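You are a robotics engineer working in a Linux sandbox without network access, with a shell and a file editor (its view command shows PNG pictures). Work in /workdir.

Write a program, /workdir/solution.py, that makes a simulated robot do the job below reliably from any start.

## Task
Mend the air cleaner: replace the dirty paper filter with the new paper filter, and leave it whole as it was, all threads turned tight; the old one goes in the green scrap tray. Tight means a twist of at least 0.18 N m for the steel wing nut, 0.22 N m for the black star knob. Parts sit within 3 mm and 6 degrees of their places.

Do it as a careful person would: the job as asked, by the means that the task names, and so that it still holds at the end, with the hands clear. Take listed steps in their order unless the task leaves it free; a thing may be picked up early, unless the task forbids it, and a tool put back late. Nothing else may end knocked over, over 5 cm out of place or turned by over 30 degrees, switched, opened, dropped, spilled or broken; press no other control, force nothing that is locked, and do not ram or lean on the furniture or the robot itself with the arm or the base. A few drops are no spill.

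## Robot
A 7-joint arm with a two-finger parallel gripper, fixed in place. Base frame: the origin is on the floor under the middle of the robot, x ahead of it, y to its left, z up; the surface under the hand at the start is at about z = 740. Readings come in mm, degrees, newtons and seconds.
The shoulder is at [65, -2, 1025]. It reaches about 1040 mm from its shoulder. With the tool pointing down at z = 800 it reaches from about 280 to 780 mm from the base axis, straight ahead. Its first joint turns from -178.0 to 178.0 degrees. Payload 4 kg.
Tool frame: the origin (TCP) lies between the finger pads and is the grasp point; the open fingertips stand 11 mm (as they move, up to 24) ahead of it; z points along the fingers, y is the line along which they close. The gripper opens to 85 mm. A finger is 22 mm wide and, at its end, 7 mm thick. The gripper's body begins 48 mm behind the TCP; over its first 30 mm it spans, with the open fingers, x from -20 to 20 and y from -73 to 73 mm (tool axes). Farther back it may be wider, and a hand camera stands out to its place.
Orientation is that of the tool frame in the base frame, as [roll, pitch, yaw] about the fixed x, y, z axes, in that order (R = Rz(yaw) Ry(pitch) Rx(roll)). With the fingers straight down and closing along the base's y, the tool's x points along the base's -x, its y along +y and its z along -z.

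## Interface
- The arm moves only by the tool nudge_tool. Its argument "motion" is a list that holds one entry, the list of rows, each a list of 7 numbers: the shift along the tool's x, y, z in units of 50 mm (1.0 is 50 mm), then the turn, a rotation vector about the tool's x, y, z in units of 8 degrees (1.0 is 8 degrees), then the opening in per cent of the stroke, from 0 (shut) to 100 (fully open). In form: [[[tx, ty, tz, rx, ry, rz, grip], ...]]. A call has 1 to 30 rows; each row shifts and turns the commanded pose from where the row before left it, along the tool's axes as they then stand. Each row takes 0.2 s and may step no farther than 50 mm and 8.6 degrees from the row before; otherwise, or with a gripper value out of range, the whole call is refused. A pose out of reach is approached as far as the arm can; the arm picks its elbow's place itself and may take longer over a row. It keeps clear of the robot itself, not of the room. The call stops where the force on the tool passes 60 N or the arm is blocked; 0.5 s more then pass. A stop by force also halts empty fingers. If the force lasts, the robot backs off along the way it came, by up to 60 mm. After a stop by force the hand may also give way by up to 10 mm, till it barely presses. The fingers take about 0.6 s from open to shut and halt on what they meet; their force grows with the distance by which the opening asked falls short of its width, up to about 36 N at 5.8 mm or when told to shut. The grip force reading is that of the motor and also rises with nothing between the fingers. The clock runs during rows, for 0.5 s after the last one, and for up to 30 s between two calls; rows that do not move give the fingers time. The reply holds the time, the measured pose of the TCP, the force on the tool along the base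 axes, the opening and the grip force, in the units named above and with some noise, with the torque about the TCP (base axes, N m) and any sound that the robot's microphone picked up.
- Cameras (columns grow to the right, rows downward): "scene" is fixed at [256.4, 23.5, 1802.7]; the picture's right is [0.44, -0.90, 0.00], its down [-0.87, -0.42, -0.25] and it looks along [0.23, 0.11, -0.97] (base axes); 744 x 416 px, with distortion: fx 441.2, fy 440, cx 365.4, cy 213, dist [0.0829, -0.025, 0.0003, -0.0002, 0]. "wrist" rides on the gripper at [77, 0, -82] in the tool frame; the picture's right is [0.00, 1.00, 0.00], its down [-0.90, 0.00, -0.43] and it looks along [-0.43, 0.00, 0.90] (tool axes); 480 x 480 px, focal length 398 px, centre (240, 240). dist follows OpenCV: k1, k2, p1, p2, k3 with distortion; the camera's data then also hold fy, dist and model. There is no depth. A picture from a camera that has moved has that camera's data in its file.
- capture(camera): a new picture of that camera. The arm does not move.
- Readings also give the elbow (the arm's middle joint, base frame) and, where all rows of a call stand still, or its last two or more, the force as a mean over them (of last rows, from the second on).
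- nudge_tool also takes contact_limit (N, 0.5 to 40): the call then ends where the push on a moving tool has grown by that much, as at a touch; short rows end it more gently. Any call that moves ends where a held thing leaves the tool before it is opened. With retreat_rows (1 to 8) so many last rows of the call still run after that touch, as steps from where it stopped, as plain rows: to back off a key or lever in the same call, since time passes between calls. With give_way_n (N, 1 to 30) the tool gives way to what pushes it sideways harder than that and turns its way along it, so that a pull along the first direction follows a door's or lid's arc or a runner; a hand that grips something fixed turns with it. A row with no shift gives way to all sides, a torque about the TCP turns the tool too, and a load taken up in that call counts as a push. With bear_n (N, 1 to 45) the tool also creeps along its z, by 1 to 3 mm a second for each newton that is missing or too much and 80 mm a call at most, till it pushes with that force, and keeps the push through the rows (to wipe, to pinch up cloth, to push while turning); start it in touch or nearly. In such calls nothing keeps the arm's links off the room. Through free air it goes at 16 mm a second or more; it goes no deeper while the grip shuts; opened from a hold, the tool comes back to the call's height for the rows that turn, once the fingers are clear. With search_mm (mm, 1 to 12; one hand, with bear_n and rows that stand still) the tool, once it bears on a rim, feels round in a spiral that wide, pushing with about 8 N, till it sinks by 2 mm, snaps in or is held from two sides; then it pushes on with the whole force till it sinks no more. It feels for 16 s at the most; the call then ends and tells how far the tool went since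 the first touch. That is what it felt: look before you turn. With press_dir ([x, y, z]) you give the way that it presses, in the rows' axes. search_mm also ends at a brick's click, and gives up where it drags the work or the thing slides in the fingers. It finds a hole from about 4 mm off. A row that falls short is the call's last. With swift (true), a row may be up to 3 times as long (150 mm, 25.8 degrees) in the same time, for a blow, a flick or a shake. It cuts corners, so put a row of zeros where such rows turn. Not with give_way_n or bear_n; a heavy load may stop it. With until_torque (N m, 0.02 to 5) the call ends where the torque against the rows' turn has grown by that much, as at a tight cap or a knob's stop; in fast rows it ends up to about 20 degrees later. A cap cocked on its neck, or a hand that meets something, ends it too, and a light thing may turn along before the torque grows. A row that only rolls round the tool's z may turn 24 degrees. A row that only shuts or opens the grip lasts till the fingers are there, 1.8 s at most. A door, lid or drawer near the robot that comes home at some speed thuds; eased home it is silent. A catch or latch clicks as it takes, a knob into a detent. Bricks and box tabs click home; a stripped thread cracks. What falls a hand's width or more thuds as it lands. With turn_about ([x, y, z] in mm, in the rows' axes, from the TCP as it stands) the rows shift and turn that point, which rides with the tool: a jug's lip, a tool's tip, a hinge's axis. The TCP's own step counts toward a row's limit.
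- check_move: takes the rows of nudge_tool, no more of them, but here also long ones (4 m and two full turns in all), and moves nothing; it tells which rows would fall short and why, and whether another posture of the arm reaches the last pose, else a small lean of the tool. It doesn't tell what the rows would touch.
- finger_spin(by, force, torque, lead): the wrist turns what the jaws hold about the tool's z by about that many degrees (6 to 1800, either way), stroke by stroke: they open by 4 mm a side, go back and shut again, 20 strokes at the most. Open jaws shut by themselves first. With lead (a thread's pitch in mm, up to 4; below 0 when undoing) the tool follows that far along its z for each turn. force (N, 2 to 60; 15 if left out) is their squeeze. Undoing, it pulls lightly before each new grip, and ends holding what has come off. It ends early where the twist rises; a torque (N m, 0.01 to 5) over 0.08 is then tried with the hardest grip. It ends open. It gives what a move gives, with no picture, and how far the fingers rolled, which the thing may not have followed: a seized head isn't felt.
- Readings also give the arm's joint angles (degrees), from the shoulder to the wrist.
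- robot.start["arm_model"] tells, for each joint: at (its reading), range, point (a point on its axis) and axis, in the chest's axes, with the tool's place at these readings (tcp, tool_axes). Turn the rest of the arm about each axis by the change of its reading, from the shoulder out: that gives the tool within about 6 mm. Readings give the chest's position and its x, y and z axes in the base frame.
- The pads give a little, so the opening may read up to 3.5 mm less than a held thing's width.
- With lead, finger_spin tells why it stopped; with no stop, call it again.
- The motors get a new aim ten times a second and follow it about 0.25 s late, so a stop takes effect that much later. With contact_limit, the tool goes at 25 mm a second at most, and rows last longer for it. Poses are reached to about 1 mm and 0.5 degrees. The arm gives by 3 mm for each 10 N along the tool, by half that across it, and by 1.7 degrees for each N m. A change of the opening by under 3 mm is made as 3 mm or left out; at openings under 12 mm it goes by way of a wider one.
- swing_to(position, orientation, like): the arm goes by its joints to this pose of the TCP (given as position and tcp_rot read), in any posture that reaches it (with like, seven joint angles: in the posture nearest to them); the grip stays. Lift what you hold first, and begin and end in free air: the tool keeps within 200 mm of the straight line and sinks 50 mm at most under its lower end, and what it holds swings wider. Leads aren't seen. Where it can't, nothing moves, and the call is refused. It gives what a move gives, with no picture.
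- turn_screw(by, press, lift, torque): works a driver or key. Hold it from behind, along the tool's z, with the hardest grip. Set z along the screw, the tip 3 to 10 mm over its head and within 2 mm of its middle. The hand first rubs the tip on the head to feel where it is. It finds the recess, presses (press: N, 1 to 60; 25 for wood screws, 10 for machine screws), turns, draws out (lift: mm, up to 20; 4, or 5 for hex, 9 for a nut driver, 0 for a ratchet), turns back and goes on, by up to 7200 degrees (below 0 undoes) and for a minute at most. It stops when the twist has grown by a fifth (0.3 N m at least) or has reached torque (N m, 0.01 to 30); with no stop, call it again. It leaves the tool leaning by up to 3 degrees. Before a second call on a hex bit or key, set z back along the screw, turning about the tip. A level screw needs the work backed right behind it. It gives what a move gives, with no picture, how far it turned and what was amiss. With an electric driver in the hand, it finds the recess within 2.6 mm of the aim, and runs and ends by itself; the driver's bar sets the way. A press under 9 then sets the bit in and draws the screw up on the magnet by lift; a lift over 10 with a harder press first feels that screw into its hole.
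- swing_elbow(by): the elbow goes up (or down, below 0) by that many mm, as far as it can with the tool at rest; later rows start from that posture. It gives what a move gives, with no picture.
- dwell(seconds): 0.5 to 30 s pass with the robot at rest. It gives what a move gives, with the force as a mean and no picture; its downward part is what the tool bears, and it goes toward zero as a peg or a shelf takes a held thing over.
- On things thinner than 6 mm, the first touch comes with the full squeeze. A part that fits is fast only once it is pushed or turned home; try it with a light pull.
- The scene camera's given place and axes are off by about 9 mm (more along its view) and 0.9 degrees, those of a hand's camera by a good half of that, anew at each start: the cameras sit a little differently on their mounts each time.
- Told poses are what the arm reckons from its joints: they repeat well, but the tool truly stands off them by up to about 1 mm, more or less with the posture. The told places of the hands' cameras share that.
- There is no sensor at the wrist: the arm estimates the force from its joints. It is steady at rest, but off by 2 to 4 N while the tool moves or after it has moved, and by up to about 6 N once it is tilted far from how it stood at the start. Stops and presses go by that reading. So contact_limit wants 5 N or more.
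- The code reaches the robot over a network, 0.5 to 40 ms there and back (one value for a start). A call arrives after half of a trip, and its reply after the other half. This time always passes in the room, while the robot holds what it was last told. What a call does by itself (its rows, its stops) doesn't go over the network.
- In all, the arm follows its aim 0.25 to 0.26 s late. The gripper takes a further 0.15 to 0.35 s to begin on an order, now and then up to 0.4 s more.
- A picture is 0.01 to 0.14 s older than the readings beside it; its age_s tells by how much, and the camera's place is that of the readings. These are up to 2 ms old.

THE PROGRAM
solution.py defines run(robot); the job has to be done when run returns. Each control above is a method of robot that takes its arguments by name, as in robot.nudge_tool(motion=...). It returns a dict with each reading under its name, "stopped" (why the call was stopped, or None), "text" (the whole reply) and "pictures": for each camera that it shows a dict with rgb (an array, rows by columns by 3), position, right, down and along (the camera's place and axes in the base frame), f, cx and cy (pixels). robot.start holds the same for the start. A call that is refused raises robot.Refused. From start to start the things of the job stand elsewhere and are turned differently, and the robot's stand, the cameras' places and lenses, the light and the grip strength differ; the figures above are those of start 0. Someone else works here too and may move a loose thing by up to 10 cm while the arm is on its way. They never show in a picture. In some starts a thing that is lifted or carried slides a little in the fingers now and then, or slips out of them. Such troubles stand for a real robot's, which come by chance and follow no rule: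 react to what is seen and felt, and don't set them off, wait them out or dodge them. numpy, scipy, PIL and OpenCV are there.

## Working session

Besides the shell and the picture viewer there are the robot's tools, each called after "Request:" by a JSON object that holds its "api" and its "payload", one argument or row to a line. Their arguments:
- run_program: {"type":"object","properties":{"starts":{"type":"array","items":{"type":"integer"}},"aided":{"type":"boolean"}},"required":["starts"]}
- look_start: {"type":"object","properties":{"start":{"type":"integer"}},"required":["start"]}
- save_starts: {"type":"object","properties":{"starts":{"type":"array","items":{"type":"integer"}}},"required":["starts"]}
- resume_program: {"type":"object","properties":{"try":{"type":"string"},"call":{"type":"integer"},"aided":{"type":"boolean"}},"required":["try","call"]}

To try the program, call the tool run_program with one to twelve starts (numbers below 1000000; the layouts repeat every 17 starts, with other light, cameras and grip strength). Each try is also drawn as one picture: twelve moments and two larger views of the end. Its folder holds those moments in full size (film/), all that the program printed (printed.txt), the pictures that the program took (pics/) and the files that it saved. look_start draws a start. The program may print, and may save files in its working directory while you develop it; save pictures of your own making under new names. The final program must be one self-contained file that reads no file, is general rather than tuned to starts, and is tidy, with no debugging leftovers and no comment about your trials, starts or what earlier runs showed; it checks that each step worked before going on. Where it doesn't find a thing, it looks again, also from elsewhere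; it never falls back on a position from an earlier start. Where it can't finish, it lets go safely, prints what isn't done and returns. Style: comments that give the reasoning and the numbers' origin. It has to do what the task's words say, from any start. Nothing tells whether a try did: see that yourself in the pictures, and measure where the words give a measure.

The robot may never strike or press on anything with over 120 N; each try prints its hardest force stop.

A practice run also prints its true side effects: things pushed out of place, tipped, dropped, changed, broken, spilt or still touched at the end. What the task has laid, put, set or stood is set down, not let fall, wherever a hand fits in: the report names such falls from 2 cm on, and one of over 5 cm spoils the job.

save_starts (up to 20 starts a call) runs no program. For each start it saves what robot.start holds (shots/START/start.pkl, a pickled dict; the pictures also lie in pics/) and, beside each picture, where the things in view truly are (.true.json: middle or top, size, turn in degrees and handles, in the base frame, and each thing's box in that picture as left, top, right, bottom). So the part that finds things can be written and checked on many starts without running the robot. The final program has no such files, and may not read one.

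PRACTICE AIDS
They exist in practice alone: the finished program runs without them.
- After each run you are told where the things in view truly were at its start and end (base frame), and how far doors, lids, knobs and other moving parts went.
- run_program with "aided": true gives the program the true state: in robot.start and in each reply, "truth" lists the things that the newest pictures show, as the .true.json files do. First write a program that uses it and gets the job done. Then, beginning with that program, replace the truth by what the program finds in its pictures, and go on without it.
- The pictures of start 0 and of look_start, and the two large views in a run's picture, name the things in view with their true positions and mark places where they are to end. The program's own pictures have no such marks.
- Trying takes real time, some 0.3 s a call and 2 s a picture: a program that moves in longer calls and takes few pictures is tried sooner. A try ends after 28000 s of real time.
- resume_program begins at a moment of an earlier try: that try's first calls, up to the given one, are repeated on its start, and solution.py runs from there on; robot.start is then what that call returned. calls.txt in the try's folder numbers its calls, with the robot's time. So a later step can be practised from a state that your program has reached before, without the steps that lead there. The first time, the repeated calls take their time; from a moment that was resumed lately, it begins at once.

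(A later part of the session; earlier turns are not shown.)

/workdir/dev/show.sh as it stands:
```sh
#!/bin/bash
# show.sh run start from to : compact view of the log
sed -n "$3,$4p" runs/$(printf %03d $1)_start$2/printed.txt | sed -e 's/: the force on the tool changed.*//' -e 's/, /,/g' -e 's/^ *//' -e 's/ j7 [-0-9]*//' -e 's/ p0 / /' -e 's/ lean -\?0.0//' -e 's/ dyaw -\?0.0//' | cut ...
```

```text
                                                                                                                                                                                                                                                                                                                                                                                                                                                                                                                                                                                                                                                                                                                                                                                                                                                                                                                                                                                                                                                                                                                                                                                                                                                                                                                                                                                                                                                                                                                                                                                                                                                                                                                                                                                                                                                                                                                                                                                                                                                                          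      
END 1254.4

start 28: the program ran to its end; ended at 1242 s after 711 calls; force stops 0; side effects: none; picture: runs/023_start28/film.png
truly, at the start (base frame, mm): new paper filter middle [490.0, 168.0, 768.0], turned -141.0 degrees; red filter cover middle [650.0, 160.0, 842.0], turned -90.0 degrees; black star knob middle [650.0, 160.0, 904.0], turned -90.0 degrees; scrap top [565.0, -101.0, 744.0], turned -57.0 degrees; green scrap tray middle [565.0, -101.0, 757.0], turned -57.0 degrees
truly, at the end (base frame, mm): red filter cover middle [650.0, 160.0, 842.0], turned -90.0 degrees; black star knob middle [650.0, 160.0, 904.0], turned 42.0 degrees; dirty paper filter middle [568.0, -100.0, 772.0], turned -116.0 degrees; scrap top [565.0, -101.0, 744.0], turned -57.0 degrees; green scrap tray middle [565.0, -101.0, 757.0], turned -57.0 degrees
 Tz 0.25 w 45.6 0.0 j7 0  n7 
  > locate scrap tray t=1239
    #123 find TRAY [565.4, -100.6, 740.5] yaw 122.3 dtool [-2.16, -0.33, -0.0] dyaw 0.1 S 0.98 T [565.0, -101.0] z740.0 y-57.0 t0
  > locate dirty filter t=1239
    #124 find DIRTY [568.5, -99.1, 744.5] yaw 333.8 dtool [-0.06, -0.11, 0.0] dyaw -0.0 S 0.97 T [568.0, -100.0] z744.0 y-116.0 t0
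. [572.3, 121.3, 1140.5] y-166.7 p-25 e [0.1, -0.3, 0.0] 0.1 F [2.2, 2.0, 1.5] Tz -0.04 w 45.6 0.0 j7 -2  n8 
The air cleaner is mended.
                                                                                                                                                                                                                                                                                                                                                                                                                                                                                                                                                                                                                                                                                                                                                                                                                                                                                                                                                                                                                                                                                                                                                                                                                                                                                                                                                                                                                                                                                                                                                                                                                                                                                                                                                                                                                                                                                                                                                                                                                                                                                
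END 1242.4

start 30: the program ran to its end; ended at 1326 s after 728 calls; force stops 0; side effects: none; picture: runs/023_start30/film.png
truly, at the start (base frame, mm): new paper filter middle [475.0, 248.0, 768.0], turned 72.0 degrees; red filter cover middle [550.0, 110.0, 842.0], turned -90.0 degrees; black star knob middle [550.0, 110.0, 904.0], turned -90.0 degrees; scrap top [555.0, -81.0, 744.0], turned -80.0 degrees
truly, at the end (base frame, mm): red filter cover middle [551.0, 110.0, 842.0], turned -90.0 degrees; black star knob middle [550.0, 110.0, 904.0], turned 46.0 degrees; dirty paper filter middle [557.0, -79.0, 772.0], turned -112.0 degrees; green scrap tray middle [555.0, -81.0, 757.0], turned -80.0 degrees
-1.5] Tz 0.1 w 45.6 0.0 j7 2  n5 
  > locate scrap tray t=1324
    #134 find TRAY [555.5, -80.6, 739.8] yaw 101.0 dtool [0.16, 0.27, -0.0] dyaw 0.0 S 1.00 T [555.0, -81.0] z740.0 y-80.0 t0
  > locate dirty filter t=1324
    #135 find DIRTY [557.0, -79.7, 743.8] yaw 338.2 dtool [0.19, 0.1, -0.0] dyaw -0.0 S 0.91 T [557.0, -79.0] z744.0 y-112.0 t0
. [572.1, 121.4, 1140.1] y-166.6 p-25 e [-0.1, -0.2, 0.3] -0.1 F [2.1, 0.6, -2.3] Tz -0.01 w 45.6 0.1 j7 -2  n7 
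The air cleaner is mended.
                                                                                                                                                                                                                                                                                                                                                                                                                                                                                                                                                                                                                                                                                                                                                                                                                                                                                                                                                                                                                                                                                                                                                                                                                                                                                                                                                                                                                                                                                                                                                                                                                                                                                                                                                                                                                                                                                                                                                                                                                                                                                
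END 1325.7

start 31: the program ran to its end; ended at 1258 s after 696 calls; force stops 0; side effects: none; picture: runs/023_start31/film.png
truly, at the start (base frame, mm): new paper filter middle [521.0, 342.0, 768.0], turned -122.0 degrees; red filter cover middle [550.0, 210.0, 842.0], turned -90.0 degrees; black star knob middle [550.0, 210.0, 904.0], turned -90.0 degrees; scrap top [578.0, -118.0, 744.0], turned -80.0 degrees
truly, at the end (base frame, mm): red filter cover middle [550.0, 210.0, 842.0], turned -90.0 degrees; black star knob middle [550.0, 210.0, 904.0], turned 47.0 degrees; dirty paper filter middle [579.0, -117.0, 772.0], turned -121.0 degrees; scrap top [578.0, -118.0, 744.0], turned -80.0 degrees; air cleaner leaflet middle [776.0, 254.0, 873.0], turned -74.0 degrees
-0.08 w 45.4 0.0 j7 1  n9 
  > locate scrap tray t=1254
    #117 find TRAY [578.9, -117.4, 739.8] yaw 100.4 dtool [-0.58, -1.58, 0.01] dyaw -0.0 S 1.00 T [578.0, -118.0] z740.0 y-80.0 t0
  > locate dirty filter t=1254
    #118 find DIRTY [578.8, -117.0, 743.8] yaw 324.1 dtool [-0.12, 0.18, -0.0] dyaw -0.0 S 0.87 T [579.0, -117.0] z744.0 y-121.0 t0
. [572.6, 121.4, 1139.3] y-166.6 p-25 e [0.4, -0.3, -0.5] 0.0 F [-0.6, -1.3, 1.4] Tz 0.1 w 45.4 0.0 j7 -1  n8 
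The air cleaner is mended.
                                                                                                                                                                                                                                                                                                                                                                                                                                                                                                                                                                                                                                                                                                                                                                                                                                                                                                                                                                                                                                                                                                                                                                                                                                                                                                                                                                                                                                                                                                                                                                                                                                                                                                                                                                                                                                                                                                                                                                                                                                                                                
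END 1257.6

start 32: the program ran to its end; ended at 1210 s after 671 calls; force stops 0; side effects: none; picture: runs/023_start32/film.png
truly, at the start (base frame, mm): new paper filter middle [448.0, 150.0, 768.0], turned 39.0 degrees; red filter cover middle [600.0, 110.0, 842.0], turned -90.0 degrees; black star knob middle [600.0, 110.0, 904.0], turned -90.0 degrees; scrap top [567.0, -201.0, 744.0], turned -100.0 degrees
truly, at the end (base frame, mm): red filter cover middle [600.0, 110.0, 842.0], turned -89.0 degrees; black star knob middle [600.0, 110.0, 904.0], turned 32.0 degrees; dirty paper filter middle [567.0, -200.0, 772.0], turned -125.0 degrees; scrap top [567.0, -201.0, 744.0], turned -100.0 degrees; air cleaner leaflet middle [872.0, 86.0, 873.0], turned -107.0 degrees
Tz -0.02 w 45.6 0.1 j7 1  n8 
  > locate scrap tray t=1208
    #116 find TRAY [567.6, -200.4, 739.6] yaw 81.8 dtool [0.6, 0.46, -0.01] dyaw 0.0 S 1.00 T [567.0, -201.0] z740.0 y-100.0 t0
  > locate dirty filter t=1208
    #117 find DIRTY [566.6, -200.3, 743.6] yaw 326.9 dtool [0.36, 0.2, -0.0] dyaw 0.0 S 0.98 T [567.0, -200.0] z744.0 y-125.0 t0
. [571.6, 122.3, 1139.9] y-166.6 p-25 e [-0.6, 0.7, 0.3] -0.3 F [-1.6, 1.0, -2.6] Tz -0.13 w 45.6 0.1 j7 -3  n10 
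The air cleaner is mended.
                                                                                                                                                                                                                                                                                                                                                                                                                                                                                                                                                                                                                                                                                                                                                                                                                                                                                                                                                                                                                                                                                                                                                                                                                                                                                                                                                                                                                                                                                                                                                                                                                                                                                                                                                                                                                                                                                                                                                                                                                                                                                
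END 1210.2

start 33: the program ran to its end; ended at 1366 s after 788 calls; force stops 0; side effects: none; picture: runs/023_start33/film.png
truly, at the start (base frame, mm): new paper filter middle [535.0, 309.0, 768.0], turned 57.0 degrees; red filter cover middle [650.0, 110.0, 842.0], turned -90.0 degrees; black star knob middle [650.0, 110.0, 904.0], turned -90.0 degrees; scrap top [687.0, -207.0, 744.0], turned -110.0 degrees
truly, at the end (base frame, mm): red filter cover middle [651.0, 110.0, 842.0], turned -91.0 degrees; black star knob middle [650.0, 110.0, 904.0], turned 30.0 degrees; dirty paper filter middle [689.0, -207.0, 772.0], turned -119.0 degrees
4 w 45.6 0.0 j7 -0  n9 
  > locate scrap tray t=1362
    #131 find TRAY [687.8, -208.3, 739.8] yaw 250.0 dtool [-4.47, -5.42, -0.03] dyaw 89.9 S 1.00 T [687.0, -207.0] z740.0 y-110.0 t0
  > locate dirty filter t=1362
    #132 find DIRTY [688.0, -208.9, 743.8] yaw 331.2 dtool [-0.08, -0.24, -0.0] dyaw 0.0 S 0.94 T [689.0, -207.0] z744.0 y-119.0 t0
. [572.5, 121.0, 1139.0] y-166.6 p-25 e [0.3, -0.7, -0.8] -0.2 F [1.5, 0.4, 1.0] Tz 0.02 w 45.6 0.0 j7 -3  n10 
The air cleaner is mended.
                                                                                                                                                                                                                                                                                                                                                                                                                                                                                                                                                                                                                                                                                                                                                                                                                                                                                                                                                                                                                                                                                                                                                                                                                                                                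                                                                                                                                                                                                                                                                                                                                                                                                                                                                                                                                                                                                                                                                                                                                                                                                                
END 1365.8

start 34: the program ran to its end; ended at 1250 s after 686 calls; force stops 0; side effects: none; picture: runs/023_start34/film.png
truly, at the start (base frame, mm): new paper filter middle [392.0, 158.0, 768.0], turned 170.0 degrees; red filter cover middle [550.0, 210.0, 842.0], turned -90.0 degrees; black star knob middle [550.0, 210.0, 904.0], turned -90.0 degrees; scrap top [435.0, -13.0, 744.0], turned -80.0 degrees
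truly, at the end (base frame, mm): red filter cover middle [551.0, 210.0, 842.0], turned -90.0 degrees; black star knob middle [550.0, 210.0, 904.0], turned -8.0 degrees; dirty paper filter middle [436.0, -10.0, 772.0], turned -115.0 degrees; air cleaner leaflet middle [857.0, 193.0, 873.0], turned -89.0 degrees; green scrap tray middle [435.0, -13.0, 757.0], turned -80.0 degrees
0.6] Tz -0.06 w 45.6 0.0 j7 1  n7 
  > locate scrap tray t=1247
    #119 find TRAY [434.9, -11.4, 739.7] yaw 97.5 dtool [-0.1, -0.15, -0.0] dyaw 0.0 S 1.00 T [435.0, -13.0] z740.0 y-80.0 t0
  > locate dirty filter t=1247
    #120 find DIRTY [435.2, -10.0, 743.7] yaw 335.3 dtool [-0.2, -0.11, -0.0] dyaw 0.0 S 0.96 T [436.0, -10.0] z744.0 y-115.0 t0
. [572.3, 122.4, 1140.3] y-166.6 p-25 e [0.1, 0.7, 0.6] -0.0 F [1.2, -0.1, -2.1] Tz 0.02 w 45.6 0.1 j7 -1  n7 
The air cleaner is mended.
                                                                                                                                                                                                                                                                                                                                                                                                                                                                                                                                                                                                                                                                                                                                                                                                                                                                                                                                                                                                                                                                                                                                                                                                                                                                                                                                                                                                                                                                                                                                                                                        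                                                                                                                                                                                                                                                                                                                                                                                                                                                                                        
END 1249.6

start 36: the program ran to its end; ended at 1356 s after 720 calls; force stops 0; side effects: none; picture: runs/023_start36/film.png
truly, at the start (base frame, mm): new paper filter middle [624.0, 307.0, 768.0], turned -17.0 degrees; red filter cover middle [700.0, 210.0, 842.0], turned -90.0 degrees; black star knob middle [700.0, 210.0, 904.0], turned -90.0 degrees; scrap top [686.0, -22.0, 744.0], turned -101.0 degrees
truly, at the end (base frame, mm): red filter cover middle [701.0, 211.0, 842.0], turned -89.0 degrees; black star knob middle [700.0, 210.0, 904.0], turned 41.0 degrees; dirty paper filter middle [688.0, -20.0, 772.0], turned -110.0 degrees; green scrap tray middle [686.0, -22.0, 757.0], turned -101.0 degrees
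0.4] Tz 0.07 w 45.6 0.0 j7 -1  n6 
  > locate scrap tray t=1354
    #132 find TRAY [688.1, -20.8, 740.1] yaw 79.2 dtool [-0.0, 0.06, -0.0] dyaw 0.0 S 1.00 T [686.0, -22.0] z740.0 y-101.0 t0
  > locate dirty filter t=1354
    #133 find DIRTY [689.1, -19.8, 744.1] yaw 340.0 dtool [0.08, 0.22, 0.0] dyaw 0.0 S 0.97 T [688.0, -20.0] z744.0 y-110.0 t0
. [571.6, 121.4, 1140.0] y-166.6 p-25 e [-0.6, -0.2, -0.1] 0.0 F [-0.9, 1.6, 0.4] Tz -0.16 w 45.6 0.0 j7 -2  n7 
The air cleaner is mended.
                                                                                                                                                                                                                                                                                                                                                                                                                                                                                                                                                                                                                                                                                                                                                                                                                                                                                                                                                                                                                                                                                                                                                                                                                                                                                                                                                                                                                                                                                                                                                                                                                                                                                                                                                                                                                                                                                                                                                                                        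                                                                                        
END 1356.3

start 37: the program ran to its end; ended at 2078 s after 1135 calls; force stops 0; side effects: none; picture: runs/023_start37/film.png
truly, at the start (base frame, mm): new paper filter middle [540.0, 297.0, 768.0], turned -77.0 degrees; red filter cover middle [550.0, 160.0, 842.0], turned -90.0 degrees; black star knob middle [550.0, 160.0, 904.0], turned -90.0 degrees; scrap top [521.0, -166.0, 744.0], turned -63.0 degrees
truly, at the end (base frame, mm): red filter cover middle [550.0, 161.0, 842.0], turned -89.0 degrees; black star knob middle [550.0, 160.0, 904.0], turned -18.0 degrees; dirty paper filter middle [521.0, -163.0, 772.0], turned -127.0 degrees; scrap top [521.0, -166.0, 744.0], turned -63.0 degrees; air cleaner leaflet middle [827.0, 129.0, 873.0], turned -74.0 degrees
.2] Tz 0.3 w 45.6 0.0 j7 3  n9 
  > locate scrap tray t=2075
    #254 find TRAY [521.2, -164.7, 740.0] yaw 114.5 dtool [0.1, 0.31, -0.0] dyaw 0.0 S 1.00 T [521.0, -166.0] z740.0 y-63.0 t0
  > locate dirty filter t=2075
    #255 find DIRTY [520.7, -162.4, 744.0] yaw 322.4 dtool [0.07, 0.27, -0.0] dyaw -0.0 S 0.96 T [521.0, -163.0] z744.0 y-127.0 t0
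. [571.7, 121.2, 1140.4] y-166.6 p-25 e [-0.5, -0.4, 0.4] -0.0 F [1.2, 1.8, 1.1] Tz 0.16 w 45.6 0.0 j7 -2  n9 
The air cleaner is mended.
                                                                                                                                                                                                                                                                                                                                                                                                                                                                                                                                                                                                                                                                                                                                                                                                                                                                                                                                                                                                                                                                                                                                                                                                                                                                                                                                                                                                                                                                                                                                                                                                                                                                                                                                                                                                                                                                                                                                                                                                                                                                                
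END 2078.1
```

```bash
cd /workdir; N=30 python dev/sum.py 23 | cut -c1-230; grep -c SHORT runs/023_*/printed.txt | tr '\n' ' '
```

```text
== 18: END 1424.2 label 180.0 tight 0.33,0.53/0.6 Fmax 6 slides 0010000000 held 0.1/-0.2 -0.3/-0.3 -0.2/-0.2
   seats 154.1 49.89 119.7 105.7 53.42 50.56 50.65 53.28 105.8 120.2 low #77NUT:0.19 #77NUT:0.46 moved #78NUT:[65, -58]
    [836] [0.4, -0.4, 0.1] 0.1 F [0.0, -0.6, 0.0] Tz 0.01 w 61.5 0.7 j7 4 H[9.9, -0.2, 171.7] t10 y-67.0 n8  heard: thud
    [837] To fit the cover went wrong: it slipped from the fingers.
    [854] #106 triangulate COVER at [290.0, 110.0, 739.2] -> [281.8, 84.1, 849.3] mid [268.2, 90.7, 799.6] lean 163 way 154 S 0.01 4s T [838.0, 472.0] z735.0 y-56.0 t90
    [860] #110 triangulate COVER at [904.7, 181.9, 739.2] -> [866.6, 164.2, 826.1] mid [904.4, 157.2, 791.2] lean 132 way -10 S 0.12 5s T [838.0, 472.0] z735.0 y-56.0 t90
    [869] #115 triangulate COVER at [812.5, 465.0, 739.2] -> [809.0, 481.9, 843.7] mid [817.6, 466.8, 794.7] lean 160 way -60 S 0.13 5s T [838.0, 472.0] z735.0 y-56.0 t90
    [885] #123 triangulate COVER at [647.0, -402.6, 739.2] -> [636.0, -419.4, 841.6] mid [651.4, -426.3, 792.4] lean 161 way -24 S 0.12 4s T [838.0, 472.0] z735.0 y-56.0 t90
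    [891] #127 triangulate COVER at [569.7, 290.1, 739.2] -> [586.6, 254.4, 844.2] mid [598.4, 253.7, 793.6] lean 167 way -4 S 0.00 4s T [838.0, 472.0] z735.0 y-56.0 t90
    [897] #131 triangulate COVER at [616.8, 169.8, 739.2] -> [625.2, 144.3, 846.8] mid [642.4, 136.0, 798.4] lean 159 way -26 S 0.10 4s T [838.0, 472.0] z735.0 y-56.0 t90
    [903] #135 triangulate COVER at [684.8, 169.8, 739.2] -> [696.0, 160.2, 851.9] mid [684.5, 159.8, 801.2] lean 167 way -178 S 0.08 4s T [838.0, 472.0] z735.0 y-56.0 t90
    [909] #139 triangulate COVER at [582.8, 110.9, 739.2] -> [590.1, 89.1, 845.1] mid [581.9, 75.3, 795.6] lean 162 way -121 S 0.08 4s T [838.0, 472.0] z735.0 y-56.0 t90
    [915] #143 triangulate COVER at [650.8, 110.9, 739.2] -> [635.0, 99.1, 787.1] mid [637.6, 95.9, 838.9] lean 5 way -51 S 0.00 4s T [838.0, 472.0] z735.0 y-56.0 t90
    [921] #147 triangulate COVER at [718.8, 110.9, 739.2] -> [702.3, 102.6, 848.5] mid [688.1, 112.4, 799.5] lean 161 way 145 S 0.10 3s T [838.0, 472.0] z735.0 y-56.0 t90
    [927] #151 triangulate COVER at [616.8, 52.0, 739.2] -> [649.8, 45.2, 846.3] mid [648.2, 52.4, 794.8] lean 172 way 103 S 0.02 4s T [838.0, 472.0] z735.0 y-56.0 t90
    [933] #155 triangulate COVER at [684.8, 52.0, 739.2] -> [671.5, 70.2, 853.6] mid [658.8, 84.0, 805.1] lean 159 way 133 S 0.04 3s T [838.0, 472.0] z735.0 y-56.0 t90
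    [939] #159 triangulate COVER at [585.2, -26.9, 739.2] -> [624.4, -41.6, 850.1] mid [613.9, -53.7, 800.6] lean 162 way -131 S 0.11 3s T [838.0, 472.0] z735.0 y-56.0 t90
    [945] #163 triangulate COVER at [630.5, -27.2, 739.2] -> [637.1, -42.3, 847.2] mid [630.6, -54.6, 797.1] lean 165 way -118 S 0.17 3s T [838.0, 472.0] z735.0 y-56.0 t90
    [951] #167 triangulate COVER at [585.0, -72.2, 739.2] -> [579.8, -54.8, 847.0] mid [592.5, -47.6, 797.1] lean 164 way 30 S 0.13 3s T [838.0, 472.0] z735.0 y-56.0 t90
    [957] #171 triangulate COVER at [630.2, -72.5, 739.2] -> [639.2, -56.6, 850.2] mid [633.8, -64.4, 799.1] lean 169 way -125 S 0.19 4s T [838.0, 472.0] z735.0 y-56.0 t90
    [963] Stopped: the cover is lost. Not done: fit the cover; fit the star knob; see that the dirty filter is still in the tray.
== 21: The air cleaner is mended. END 1321.2 label 181.0,184.5,181.0 tight 0.56,0.54/0.5 0.34,0.55/0.9 0.51,0.51/1.0 Fmax 6 slides 000002000000 held -0.3/0.8 -0.4/0.0 -0.6/-0.0 0.5/-0.0 -1.5/0.6
   seats 153.8 49.78 119.8 105.7 53.4 50.71 50.73 53.35 105.9 120.6 49.74 49.42 49.58 154.0 low  moved 
== 23: The air cleaner is mended. END 1246.6 label 177.5,177.5 tight 0.38,0.5/0.5 0.42,0.65/1.1 0.37,0.56/0.6 Fmax 10 slides 000000000001 held 0.1/-0.1 -0.2/-0.0 0.5/0.4 -0.3/-0.4 1.1/-1.1
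   seats 154.2 49.88 119.4 105.8 53.52 50.51 50.58 53.65 105.8 120.7 49.85 153.8 low  moved 
== 26: The air cleaner is mended. END 1254.4 label 178.0,179.0 tight 0.49,0.51/1.1 0.52,0.69/1.1 Fmax 13 slides 000000010001 held 0.2/-0.0 -0.4/0.1 -0.6/-0.0 0.3/0.3 -0.8/-0.1
   seats 154.0 49.89 120.0 106.2 53.41 50.55 50.61 53.54 106.1 121.2 49.97 153.6 low  moved 
== 28: The air cleaner is mended. END 1242.4 label 178.5,181.5,178.0 tight 0.48,0.47/1.0 0.55,0.46/1.1 Fmax 6 slides 000010001000 held -0.3/0.0 0.0/-2.7 -1.4/-0.2 -0.1/6.0 -1.1/-3.2
   seats 154.2 49.86 119.4 105.7 53.37 50.54 50.86 53.33 105.8 119.9 49.83 49.75 49.43 154.4 low  moved 
== 30: The air cleaner is mended. END 1325.7 label 180.5,181.5 tight 0.48,0.48/1.1 0.24,0.64/0.6 Fmax 9 slides 0000000000001 held -0.4/0.0 1.0/-1.2 0.2/-0.2 0.4/0.4 0.6/-0.8
   seats 153.8 49.83 119.6 106.0 53.18 50.53 50.71 53.38 105.7 120.9 49.58 154.4 low #68FOAM:0.00 #69FOAM:0.00 #70FOAM:0.00 #85RETAINER:0.00 #85RETAINER:0.51 moved #86RETAINER:[-72, -39]
    [573] To fit the foam sleeve went wrong: the foam sleeve was not seen on the stud.
    [586] #71 triangulate FOAM at [549.7, 109.7, 739.8] -> [534.6, 96.0, 789.4] mid [534.9, 95.5, 814.9] lean 1 way -66 S 0.02 4s T [540.0, 340.0] z740.0 y-67.0 t0
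    [595] #76 triangulate FOAM at [536.1, 353.7, 739.8] -> [540.0, 340.3, 740.4] mid [540.1, 340.1, 765.9] lean 0 way -76 S 0.82 9s T [540.0, 340.0] z740.0 y-67.0 t0
== 31: The air cleaner is mended. END 1257.6 label 180.0,179.0 tight 0.41,0.44/1.0 0.48,0.47/1.1 Fmax 6 slides 000000000000 held -0.1/0.3 -0.3/0.4 0.1/0.8 -0.2/0.7 0.1/0.7
   seats 153.6 49.87 119.5 106.3 53.43 50.77 51.32 53.67 106.2 120.4 50.0 154.3 low #29NUT:0.52 moved #59NEW:[-8, -8]
== 32: The air cleaner is mended. END 1210.2 label 182.0,182.0 tight 0.38,0.49/1.0 0.51,0.38/1.0 Fmax 10 slides 000000000001 held 0.7/0.0 -0.0/-0.2 1.6/-1.3 -0.3/0.0 -0.4/1.2
   seats 154.1 49.66 119.3 105.7 53.48 50.4 50.58 53.53 105.7 120.6 49.68 154.4 low  moved 
== 33: The air cleaner is mended. END 1365.8 label 180.0,184.0,179.5 tight 0.4,0.53/1.7 0.45,0.66/1.5 0.42,0.53/1.0 Fmax 7 slides 0000000100090 held 0.3/0.1 -0.2/0.6 1.4/-0.5 0.4/0.4 0.1/1.2
   seats 154.2 50.17 120.3 106.2 53.8 50.57 50.77 54.0 106.0 122.0 118.2 120.9 49.9 49.57 50.22 154.4 low  moved 
    [757] To fit the wing nut went wrong: the wing nut is not on its seat.
    [771] #92 triangulate NUT at [650.3, 108.9, 739.8] -> [650.4, 109.0, 858.2] mid [650.3, 108.9, 866.2] lean 1 way -156 S 0.79 11s T [650.0, 110.0] z859.0 y-78.0 t0
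== 34: The air cleaner is mended. END 1249.6 label 178.0,177.0 tight 0.37,0.55/1.1 0.39,0.57/0.6 Fmax 9 slides 000000000000 held -0.4/0.0 0.1/0.0 0.0/0.3 0.0/0.1 1.2/-1.1
   seats 154.7 50.17 119.9 106.0 53.76 50.56 50.46 53.55 105.7 120.6 49.93 154.8 low #67FOAM:0.00 moved #59NEW:[-3, 10] #67FOAM:[-50, -43]
== 36: The air cleaner is mended. END 1356.3 label 180.0,179.5 tight 0.42,0.43/1.1 0.44,0.4/1.0 Fmax 8 slides 000000000111 held 0.1/-0.2 -0.2/0.3 -1.0/1.1 0.8/0.1 -1.6/0.5
   seats 154.2 49.53 119.5 105.5 53.12 50.09 50.21 53.25 105.6 120.1 49.62 154.2 low #15CLEANER:0.00 #16CLEANER:0.17 #15NEW:0.00 #16TRAY:0.00 #97NUT:0.54 #117KNOB:0.00 moved #11CLEANER:[-1, -1] #13CLEANER:[9, 2] #14CLEANER:[104, -
    [37] To find the cleaner, the new filter and the tray went wrong: the knob was not where it was seen.
    [80] To find the cleaner, the new filter and the tray went wrong: the knob was not where it was seen.
== 37: The air cleaner is mended. END 2078.1 label 177.0,331.0,174.5,177.5 tight 0.4,0.59/1.1 0.47,0.69/0.6 Fmax 7 slides 000010000000000 held -0.4/0.3 0.3/0.2 0.1/-0.8 -0.7/-0.7 -0.5/0.4 -0.6/0.8
   seats 154.3 49.76 119.8 105.5 53.23 53.29 50.4 50.46 53.42 105.3 119.5 49.61 49.54 49.65 49.67 49.76 154.4 low #51FOAM:0.00 #51FOAM:0.00 #52FOAM:0.00 #53FOAM:0.00 #54FOAM:0.00 #134FOAM:0.00 #135FOAM:0.00 #136FOAM:0.00 moved 
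    [471] To take off the foam sleeve went wrong: the foam sleeve was not found where it stood.
    [486] #56 triangulate FOAM at [380.0, 75.0, 740.0] -> [342.6, 40.1, 741.4] mid [343.1, 42.6, 766.8] lean 6 way 78 S 0.00 3s T [550.0, 160.0] z794.0 y-90.0 t0
    [494] #61 triangulate FOAM at [141.2, 295.3, 740.0] -> [103.3, 259.2, 741.8] mid [105.5, 258.2, 767.2] lean 5 way -24 S 0.00 2s
    [502] #66 triangulate FOAM at [420.0, 110.0, 740.0] -> [380.9, 68.2, 746.9] mid [385.6, 72.2, 771.7] lean 14 way 41 S 0.00 2s T [550.0, 160.0] z794.0 y-90.0 t0
    [513] #72 triangulate FOAM at [320.0, 250.0, 740.0] -> [284.8, 219.1, 744.6] mid [284.8, 215.2, 769.8] lean 9 way -90 S 0.00 2s T [550.0, 160.0] z794.0 y-90.0 t0
    [519] #76 triangulate FOAM at [385.0, 95.0, 740.0] -> [353.4, 62.3, 744.5] mid [351.4, 60.9, 769.8] lean 6 way -146 S 0.00 3s T [550.0, 160.0] z794.0 y-90.0 t0
    [530] #82 triangulate FOAM at [190.0, 135.0, 740.0] -> [155.1, 94.9, 741.2] mid [155.2, 95.8, 766.7] lean 2 way 78 S 0.00 2s
    [537] #86 triangulate FOAM at [500.0, -330.0, 740.0] -> [484.9, -363.8, 768.3] mid [510.2, -365.6, 770.3] lean 86 way -4 S 0.21 3s
    [544] #90 triangulate FOAM at [510.0, -370.0, 740.0] -> [491.9, -373.0, 770.5] mid [517.3, -374.4, 772.4] lean 86 way -3 S 0.33 4s
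    [550] #94 triangulate FOAM at [389.4, 270.3, 740.0] -> [347.5, 231.9, 746.6] mid [352.7, 232.8, 771.6] lean 12 way 9 S 0.00 3s T [550.0, 160.0] z794.0 y-90.0 t0
    [556] #98 triangulate FOAM at [449.9, 380.4, 740.0] -> [414.7, 347.7, 742.5] mid [414.1, 345.7, 767.9] lean 5 way -105 S 0.00 3s T [550.0, 160.0] z794.0 y-90.0 t0
    [562] #102 triangulate FOAM at [516.0, 219.3, 740.0] -> [545.3, 203.5, 770.1] mid [550.4, 183.5, 785.0] lean 54 way -76 S 0.25 4s T [550.0, 160.0] z794.0 y-90.0 t0
    [568] #106 triangulate FOAM at [482.0, 160.4, 740.0] -> [496.9, 136.8, 774.5] mid [520.0, 139.7, 784.9] lean 66 way 7 S 0.26 3s T [550.0, 160.0] z794.0 y-90.0 t0
    [574] #110 triangulate FOAM at [550.0, 160.4, 740.0] -> [550.1, 160.5, 794.8] mid [550.0, 160.3, 820.3] lean 1 way -129 S 0.89 5s T [550.0, 160.0] z794.0 y-90.0 t0
    [717] To fit the foam sleeve went wrong: the foam sleeve was not seen on the stud.
    [730] #137 triangulate FOAM at [550.0, 160.4, 740.0] -> [532.5, 149.6, 792.8] mid [535.8, 146.3, 817.9] lean 11 way -45 S 0.04 3s T [449.0, 380.0] z740.0 y65.0 t0
    [739] #142 triangulate FOAM at [400.0, 280.0, 740.0] -> [418.7, 304.6, 765.6] mid [435.1, 316.9, 780.8] lean 53 way 37 S 0.08 2s T [449.0, 380.0] z740.0 y65.0 t0
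    [745] #146 triangulate FOAM at [451.2, 408.2, 740.0] -> [448.5, 381.1, 740.3] mid [448.5, 380.8, 765.8] lean 1 way -98 S 0.84 5s T [449.0, 380.0] z740.0 y65.0 t0
    [781] To fit the foam sleeve went wrong: the foam sleeve was not seen on the stud.
    [794] #156 triangulate FOAM at [550.0, 160.4, 740.0] -> [532.6, 146.5, 791.0] mid [535.6, 145.0, 816.3] lean 8 way -28 S 0.03 3s T [449.0, 380.0] z740.0 y58.0 t0
    [803] #161 triangulate FOAM at [400.0, 280.0, 740.0] -> [416.2, 300.3, 768.3] mid [433.0, 315.8, 779.5] lean 64 way 43 S 0.05 2s T [449.0, 380.0] z740.0 y58.0 t0
    [809] #165 triangulate FOAM at [451.0, 409.6, 740.0] -> [447.6, 381.2, 740.6] mid [447.4, 381.0, 766.1] lean 0 way -143 S 0.85 4s T [449.0, 380.0] z740.0 y58.0 t0
    [1086] To fit the cover went wrong: it slipped from the fingers.
    [1102] #201 triangulate COVER at [385.8, 205.5, 740.0] -> [370.3, 250.0, 775.7] mid [388.5, 201.3, 775.7] lean 90 way -70 S 0.87 24s T [389.0, 201.0] z737.0 y-157.0 t90
    [1145] 2, -5.6, 198.9] t0 y-134.0 n23 STOP in row 12: the held thing left the tool; the commanded pose is heard: thud
    [1146] To fit the cover went wrong: it slipped from the fingers.
    [1162] #212 triangulate COVER at [476.1, 283.2, 740.0] -> [476.2, 275.4, 740.7] mid [476.2, 275.2, 792.7] lean 0 way -81 S 0.90 24s T [477.0, 275.0] z740.0 y-134.0 t0
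runs/023_start18/printed.txt:0 runs/023_start21/printed.txt:0 runs/023_start23/printed.txt:0 runs/023_start26/printed.txt:0 runs/023_start28/printed.txt:0 runs/023_start30/printed.txt:0 runs/023_start31/printed.txt:0 runs/023_start32/printed.txt:0 runs/023_start33/printed.txt:0 runs/023_start34/printed.txt:0 runs/023_start36/printed.txt:0 runs/023_start37/printed.txt:0 
```

```bash
cd /workdir; dev/show.sh 23 18 818 872 | cut -c1-170; echo; dev/show.sh 23 36 1 45 | cut -c1-170
```

```text
> bring cover t=1049
> pick cover t=1049
. [651.1,110.6,931.7] y-148.4 e [0.3,-0.3,-0.1] 0.4 F [-0.6,0.3,1.3] Tz 0.05 w 85.3 0.1  n1 
. [650.7,110.5,959.6] y-148.4 e [-0.1,-0.4,-0.2] 0.4 F [0.2,-0.7,1.6] Tz -0.15 w 85.3 0.1  n2 
swung [10.3,44.0,-0.6,56.7,0.4,79.2,20.8] 1052.3 [0.4,0.4,-0.2] None
. [569.4,291.0,959.1] y-146.0 e [-0.4,0.5,-0.7] 0.0 F [-1.1,-0.1,0.0] Tz 0.15 w 85.3 0.1  n5 
> locate cover t=1054
#101 find COVER [569.3,290.7,739.2] yaw 199.0 dtool [-0.26,-0.41,-0.0] S 0.95 T [569.0,289.0] z740.0 y-71.0 t0
. [569.8,291.1,959.6] y-146.0 e [0.5,0.4,-0.2] 0.0 F [-1.3,-0.3,0.7] Tz 0.01 w 85.3 0.0  n1 
. [569.7,290.7,887.5] y-146.0 e [0.4,0.0,-0.7] 0.1 F [-1.2,0.1,1.5] Tz 0.26 w 85.3 0.1  n15 co=6.0 
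> locate cover t=1058
#102 find COVER [569.3,290.5,739.2] yaw 199.0 dtool [-0.14,0.2,0.0] S 0.96 T [569.0,289.0] z740.0 y-71.0 t0
. [569.6,290.7,888.0] y-146.0 e [0.3,0.2,-0.2] 0.1 F [-1.1,0.1,1.7] Tz 0.24 w 85.3 0.1  n1 
. [569.7,290.9,874.9] y-146.0 e [0.4,0.4,-0.3] 0.1 F [-2.3,0.3,1.6] Tz 0.13 w 85.3 0.1  n3 co=6.0 
. [568.9,290.3,810.4] y-146.0 e [-0.4,-0.2,-0.8] 0.1 F [-1.2,-0.7,0.0] Tz 0.04 w 85.3 0.0  n22 co=6.0 
#103 find COVER [569.1,290.1,739.2] yaw 199.0 dtool [-0.42,0.2,-0.01] S 0.84 T [569.0,289.0] z740.0 y-71.0 t0
. [569.8,291.0,811.0] y-146.0 e [0.5,0.5,-0.2] 0.1 F [-1.4,-0.1,0.8] Tz 0.01 w 71.3 36.6  n1 
#104 held [-0.61,-0.04,71.55] H[-1.3,0.4,19.0] t0 y-71.0
. [569.7,290.1,993.7] y-146.0 e [0.4,-0.4,0.1] 0.1 F [0.0,-0.6,0.0] Tz 0.01 w 61.5 0.7 H[9.9,-0.2,171.7] t10 y-67.0 n8  heard: thud
To fit the cover went wrong: it slipped from the fingers.
> recover cover t=1069
> unload t=1069
. [569.8,290.2,993.8] y-145.9 e [0.0,0.0,0.0] 0.0 F [0.4,-0.6,0.5] Tz 0.04 w 31.3 2.5 H[215.2,1.3,194.2] t148 y-47.0 n1 STOP in row 1: the held thing left the tool; the c
. [569.9,290.2,993.6] y-146.0 e [0.5,-0.3,0.0] 0.1 F [-0.5,-0.5,0.0] Tz 0.03 w 0.0 26.6 H[323.5,-0.2,218.2] t90 y-56.0 n1 
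. [569.3,291.0,993.7] y-146.0 e [-0.1,0.5,0.1] -0.0 F [-0.4,0.0,0.8] Tz -0.01 w 84.7 0.0 H[323.6,0.2,218.3] t90 y-56.0 n1 
. [569.0,291.0,994.5] y-146.0 e [-0.4,0.5,0.3] -0.0 F [-1.1,0.0,0.8] Tz 0.03 w 84.7 0.0  n1 co=6.0 
. [569.0,291.0,994.6] y-146.0 e [-0.4,0.5,0.4] -0.0 F [-0.9,0.2,0.9] Tz 0.02 w 84.7 0.0  n1 
> hunt cover  t=1073
swung [29.3,40.7,-0.6,56.7,0.4,82.5,4.3] 1073.7 [-0.1,0.4,-0.9] None
. [512.4,261.4,1138.6] y-150.0 p-25 e [-0.3,0.3,-0.6] 0.0 F [0.0,0.7,1.0] Tz -0.11 w 84.4 0.1  n4 
#105 strays [[290.0,110.0],[905.0,182.0]]
. [289.6,109.8,1000.7] y-154.4 e [-0.4,-0.2,-0.9] -0.2 F [-0.1,0.2,0.9] Tz 0.15 w 84.4 0.0  n8 
. [290.1,110.1,1001.3] y-19.4 e [0.1,0.1,-0.3] 0.3 F [-0.1,0.0,-0.8] Tz -0.05 w 84.4 0.1  n17 
. [290.4,110.4,1001.2] y-109.4 e [0.4,0.4,-0.4] 0.0 F [-0.1,-0.5,0.1] Tz 0.0 w 84.7 0.1  n12 
. [290.6,110.3,1001.2] y-199.4 e [0.6,0.3,-0.4] 0.0 F [0.2,0.1,0.4] Tz -0.06 w 84.7 0.1  n12 
. [290.1,110.4,1001.3] y-289.4 e [0.1,0.4,-0.3] -0.1 F [-1.5,-1.5,0.7] Tz 0.0 w 84.7 0.1  n12 
#106 triangulate COVER at [290.0,110.0,739.2] -> [281.8,84.1,849.3] mid [268.2,90.7,799.6] lean 163 way 154 S 0.01 4s T [838.0,472.0] z735.0 y-56.0 t90
. [733.0,144.7,942.6] y-167.8 e [0.1,-0.2,-0.8] -0.1 F [-0.1,0.5,-0.3] Tz -0.01 w 84.4 0.0  n16 
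. [733.3,144.5,943.0] y-32.8 e [0.4,-0.4,-0.4] 0.0 F [-0.7,-1.3,1.2] Tz 0.19 w 84.4 0.2  n17 
. [732.8,145.6,943.6] y-122.8 e [-0.1,0.7,0.2] -0.1 F [-0.8,0.3,-0.4] Tz 0.19 w 84.7 0.2  n12 
. [733.2,145.3,942.6] y-212.8 e [0.3,0.4,-0.8] -0.1 F [-0.8,-0.4,0.2] Tz 0.02 w 84.7 0.1  n12 
. [732.7,145.3,942.7] y-302.8 e [-0.2,0.4,-0.7] -0.3 F [-0.2,-0.1,0.4] Tz 0.05 w 84.4 0.0  n12 
#110 triangulate COVER at [904.7,181.9,739.2] -> [866.6,164.2,826.1] mid [904.4,157.2,791.2] lean 132 way -10 S 0.12 5s T [838.0,472.0] z735.0 y-56.0 t90
. [728.1,143.6,957.0] y-302.8 e [0.2,-0.2,-1.0] -0.1 F [0.5,0.0,0.0] Tz -0.04 w 84.4 0.0  n1 
. [572.5,121.9,1138.4] y-166.6 p-25 e [0.3,0.3,-0.8] 0.1 F [0.0,-1.2,0.9] Tz 0.26 w 84.4 0.2  n18 
#114 strays [[812.0,465.0]]
. [647.2,362.1,938.7] y-148.3 e [0.4,-0.5,0.1] -0.3 F [-1.0,-1.8,1.4] Tz -0.05 w 84.7 0.0  n9 
. [646.8,362.8,937.5] y-13.3 e [-0.0,0.2,-1.1] -0.0 F [0.5,-0.6,0.0] Tz 0.06 w 84.4 0.1  n17 
. [647.0,362.4,938.9] y-103.3 e [0.2,-0.2,0.3] 0.1 F [-1.2,0.9,0.7] Tz -0.08 w 84.7 0.0  n12 
. [647.6,362.8,938.4] y-193.3 e [0.8,0.2,-0.2] -0.0 F [-0.4,-1.1,1.7] Tz 0.04 w 84.4 0.0  n12 
. [647.1,362.5,938.4] y-283.3 e [0.3,-0.1,-0.2] -0.2 F [-2.1,0.8,0.6] Tz 0.21 w 84.7 0.0  n12 
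#115 triangulate COVER at [812.5,465.0,739.2] -> [809.0,481.9,843.7] mid [817.6,466.8,794.7] lean 160 way -60 S 0.13 5s T [838.0,472.0] z735.0 y-56.0 t90
. [641.3,359.6,957.4] y-283.3 e [-0.1,0.4,-0.2] -0.0 F [-0.4,-0.2,0.2] Tz 0.12 w 84.4 0.1  n1 
. [549.2,-200.3,1139.1] y-202.2 p-25 e [-0.5,-0.2,-0.1] 0.1 F [-0.6,0.2,2.6] Tz -0.03 w 84.4 0.1  n15 
#119 strays []

> prepare None t=0
> survey t=0
. [232.2,296.3,1136.8] y0.0 e [0.1,0.1,0.1] 0.0 F [0.1,-0.2,0.2] Tz 0.0 w 85.2 0.1  n1 
swung [14.8,13.1,1.8,74.1,-0.6,92.9,0.6] 8.0 [-0.3,0.4,0.3] None
. [571.7,121.6,1140.0] y-166.6 p-25 e [-0.5,-0.0,-0.0] 0.0 F [-0.1,-1.0,0.5] Tz 0.13 w 85.2 0.0  n4 
. [549.6,-201.3,1140.0] y-202.2 p-25 e [-0.2,-1.2,0.0] 0.2 F [-1.3,-0.3,-0.6] Tz -0.03 w 85.2 0.1  n9 
. [421.3,405.8,1140.8] y-131.6 p-25 e [0.5,-0.6,0.8] -0.2 F [-0.5,0.1,0.2] Tz -0.08 w 85.2 0.1  n16 
> spot  air cleaner  t=16
#0 find CLEANER [704.3,213.7,740.0] yaw 0.5 dtool [103.81,-59.22,47.97] dyaw 0.5 S 0.77 
#1 find CLEANER [582.5,-213.7,740.0] yaw 0.0 dtool [0.0,0.0,0.0] S 0.00 
#2 find CLEANER [605.4,301.8,740.0] yaw 109.4 dtool [8.36,206.65,4.64] dyaw 109.4 S 0.16 
> spot  new filter  t=16
#0 find NEW [626.8,314.0,740.0] yaw 360.0 dtool [56.45,-174.8,26.08] S 0.85 T [624.0,307.0] z740.0 y-17.0 t0
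#1 find NEW [582.5,-213.7,740.0] yaw 0.0 dtool [0.0,0.0,0.0] S 0.00 T [624.0,307.0] z740.0 y-17.0 t0
#2 find NEW [628.7,306.9,740.0] yaw 360.0 dtool [25.84,220.68,12.87] S 0.76 T [624.0,307.0] z740.0 y-17.0 t0
> spot  scrap tray  t=16
#0 find TRAY [690.6,-23.0,740.0] yaw 78.7 dtool [41.87,167.85,19.35] dyaw 78.7 S 0.88 T [686.0,-22.0] z740.0 y-101.0 t0
#1 find TRAY [692.4,-15.5,740.0] yaw 78.8 dtool [25.02,-224.93,11.33] dyaw 78.8 S 0.92 
#2 find TRAY [444.9,432.4,740.0] yaw 0.0 dtool [0.0,0.0,0.0] S 0.00 
> calibrate t=16
. [705.0,214.0,972.6] y-26.6 e [0.7,0.2,0.5] -0.1 F [0.8,-0.8,-0.6] Tz -0.02 w 85.2 0.1  n14 
. [703.9,214.2,972.2] y-116.6 e [-0.4,0.4,0.1] -0.2 F [-0.7,0.8,-0.7] Tz -0.03 w 85.2 0.1  n12 
. [704.4,213.9,972.5] y-206.6 e [0.1,0.1,0.4] 0.0 F [-0.2,-0.4,0.2] Tz -0.06 w 85.2 0.0  n12 
. [704.4,214.1,972.7] y-296.6 e [0.1,0.3,0.6] 0.0 F [-0.2,-0.2,-0.4] Tz -0.01 w 85.2 0.0  n12 
#3 find CLEANER [696.9,212.8,749.9] yaw 1.1 dtool [6.21,-4.16,-9.92] dyaw 0.6 S 0.92 
#4 find CLEANER [703.1,213.8,749.8] yaw 359.6 dtool [-0.42,-1.17,-9.85] dyaw -0.9 S 0.82 
#5 find CLEANER [705.0,208.2,750.4] yaw 0.6 dtool [3.01,4.61,-10.39] dyaw 0.1 S 0.84 
#6 find CLEANER [698.6,206.8,750.3] yaw 0.0 dtool [8.75,1.93,-10.31] dyaw -0.5 S 0.84 
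> adjust  t=36
#5 find KNOB [700.7,210.1,903.5] yaw 30.1 dtool [0.0,0.32,-0.0] dyaw 30.1 S 0.97 T [700.0,210.0] z894.0 y-90.0 t0
#6 find KNOB [700.6,210.7,903.5] yaw 29.9 dtool [-0.17,0.4,-0.0] dyaw 29.9 S 0.98 T [700.0,210.0] z894.0 y-90.0 t0
< adjust 29.67
mount [-1.22,2.39,2.01,-0.45,0.23,0.31] stud [700.79,210.5,749.4] -0.3 wood [0.18,-0.18]
. [704.4,213.9,972.4] y-296.6 e [0.1,0.1,0.3] 0.2 F [0.0,-0.2,-0.4] Tz -0.01 w 0.0 25.5  n1 
. [701.0,210.3,962.0] y-296.6 e [0.2,-0.2,0.6] 0.2 F [-0.6,-0.8,0.7] Tz -0.01 w 0.0 25.0  n1 
. [700.3,210.3,938.0] y-296.6 e [-0.5,-0.2,4.6] 0.2 F [-2.0,-0.1,5.4] Tz 0.02 w 0.0 24.0  n28 co=6.0 
To find the cleaner,the new filter and the tray went wrong: the knob was not where it was seen.
> recover None t=45
> unload t=45
. [700.3,210.3,938.0] y-296.6 e [-0.5,-0.2,4.6] 0.2 F [-1.9,0.1,5.3] Tz 0.01 w 0.0 23.9  n1 
. [700.3,210.3,938.0] y-296.6 e [-0.5,-0.2,4.6] 0.2 F [-1.8,0.1,5.2] Tz 0.01 w 0.0 23.8  n1 
. [696.2,208.9,993.5] y-296.6 e [0.1,-0.1,0.6] 0.2 F [-0.5,0.5,-0.8] Tz -0.09 w 0.0 25.3  n15 co=6.0 
. [696.2,208.9,993.3] y-296.6 e [0.1,-0.1,0.4] 0.2 F [-0.6,0.4,-0.7] Tz -0.1 w 84.8 0.0  n1 
> prepare None t=52
> survey t=52
```

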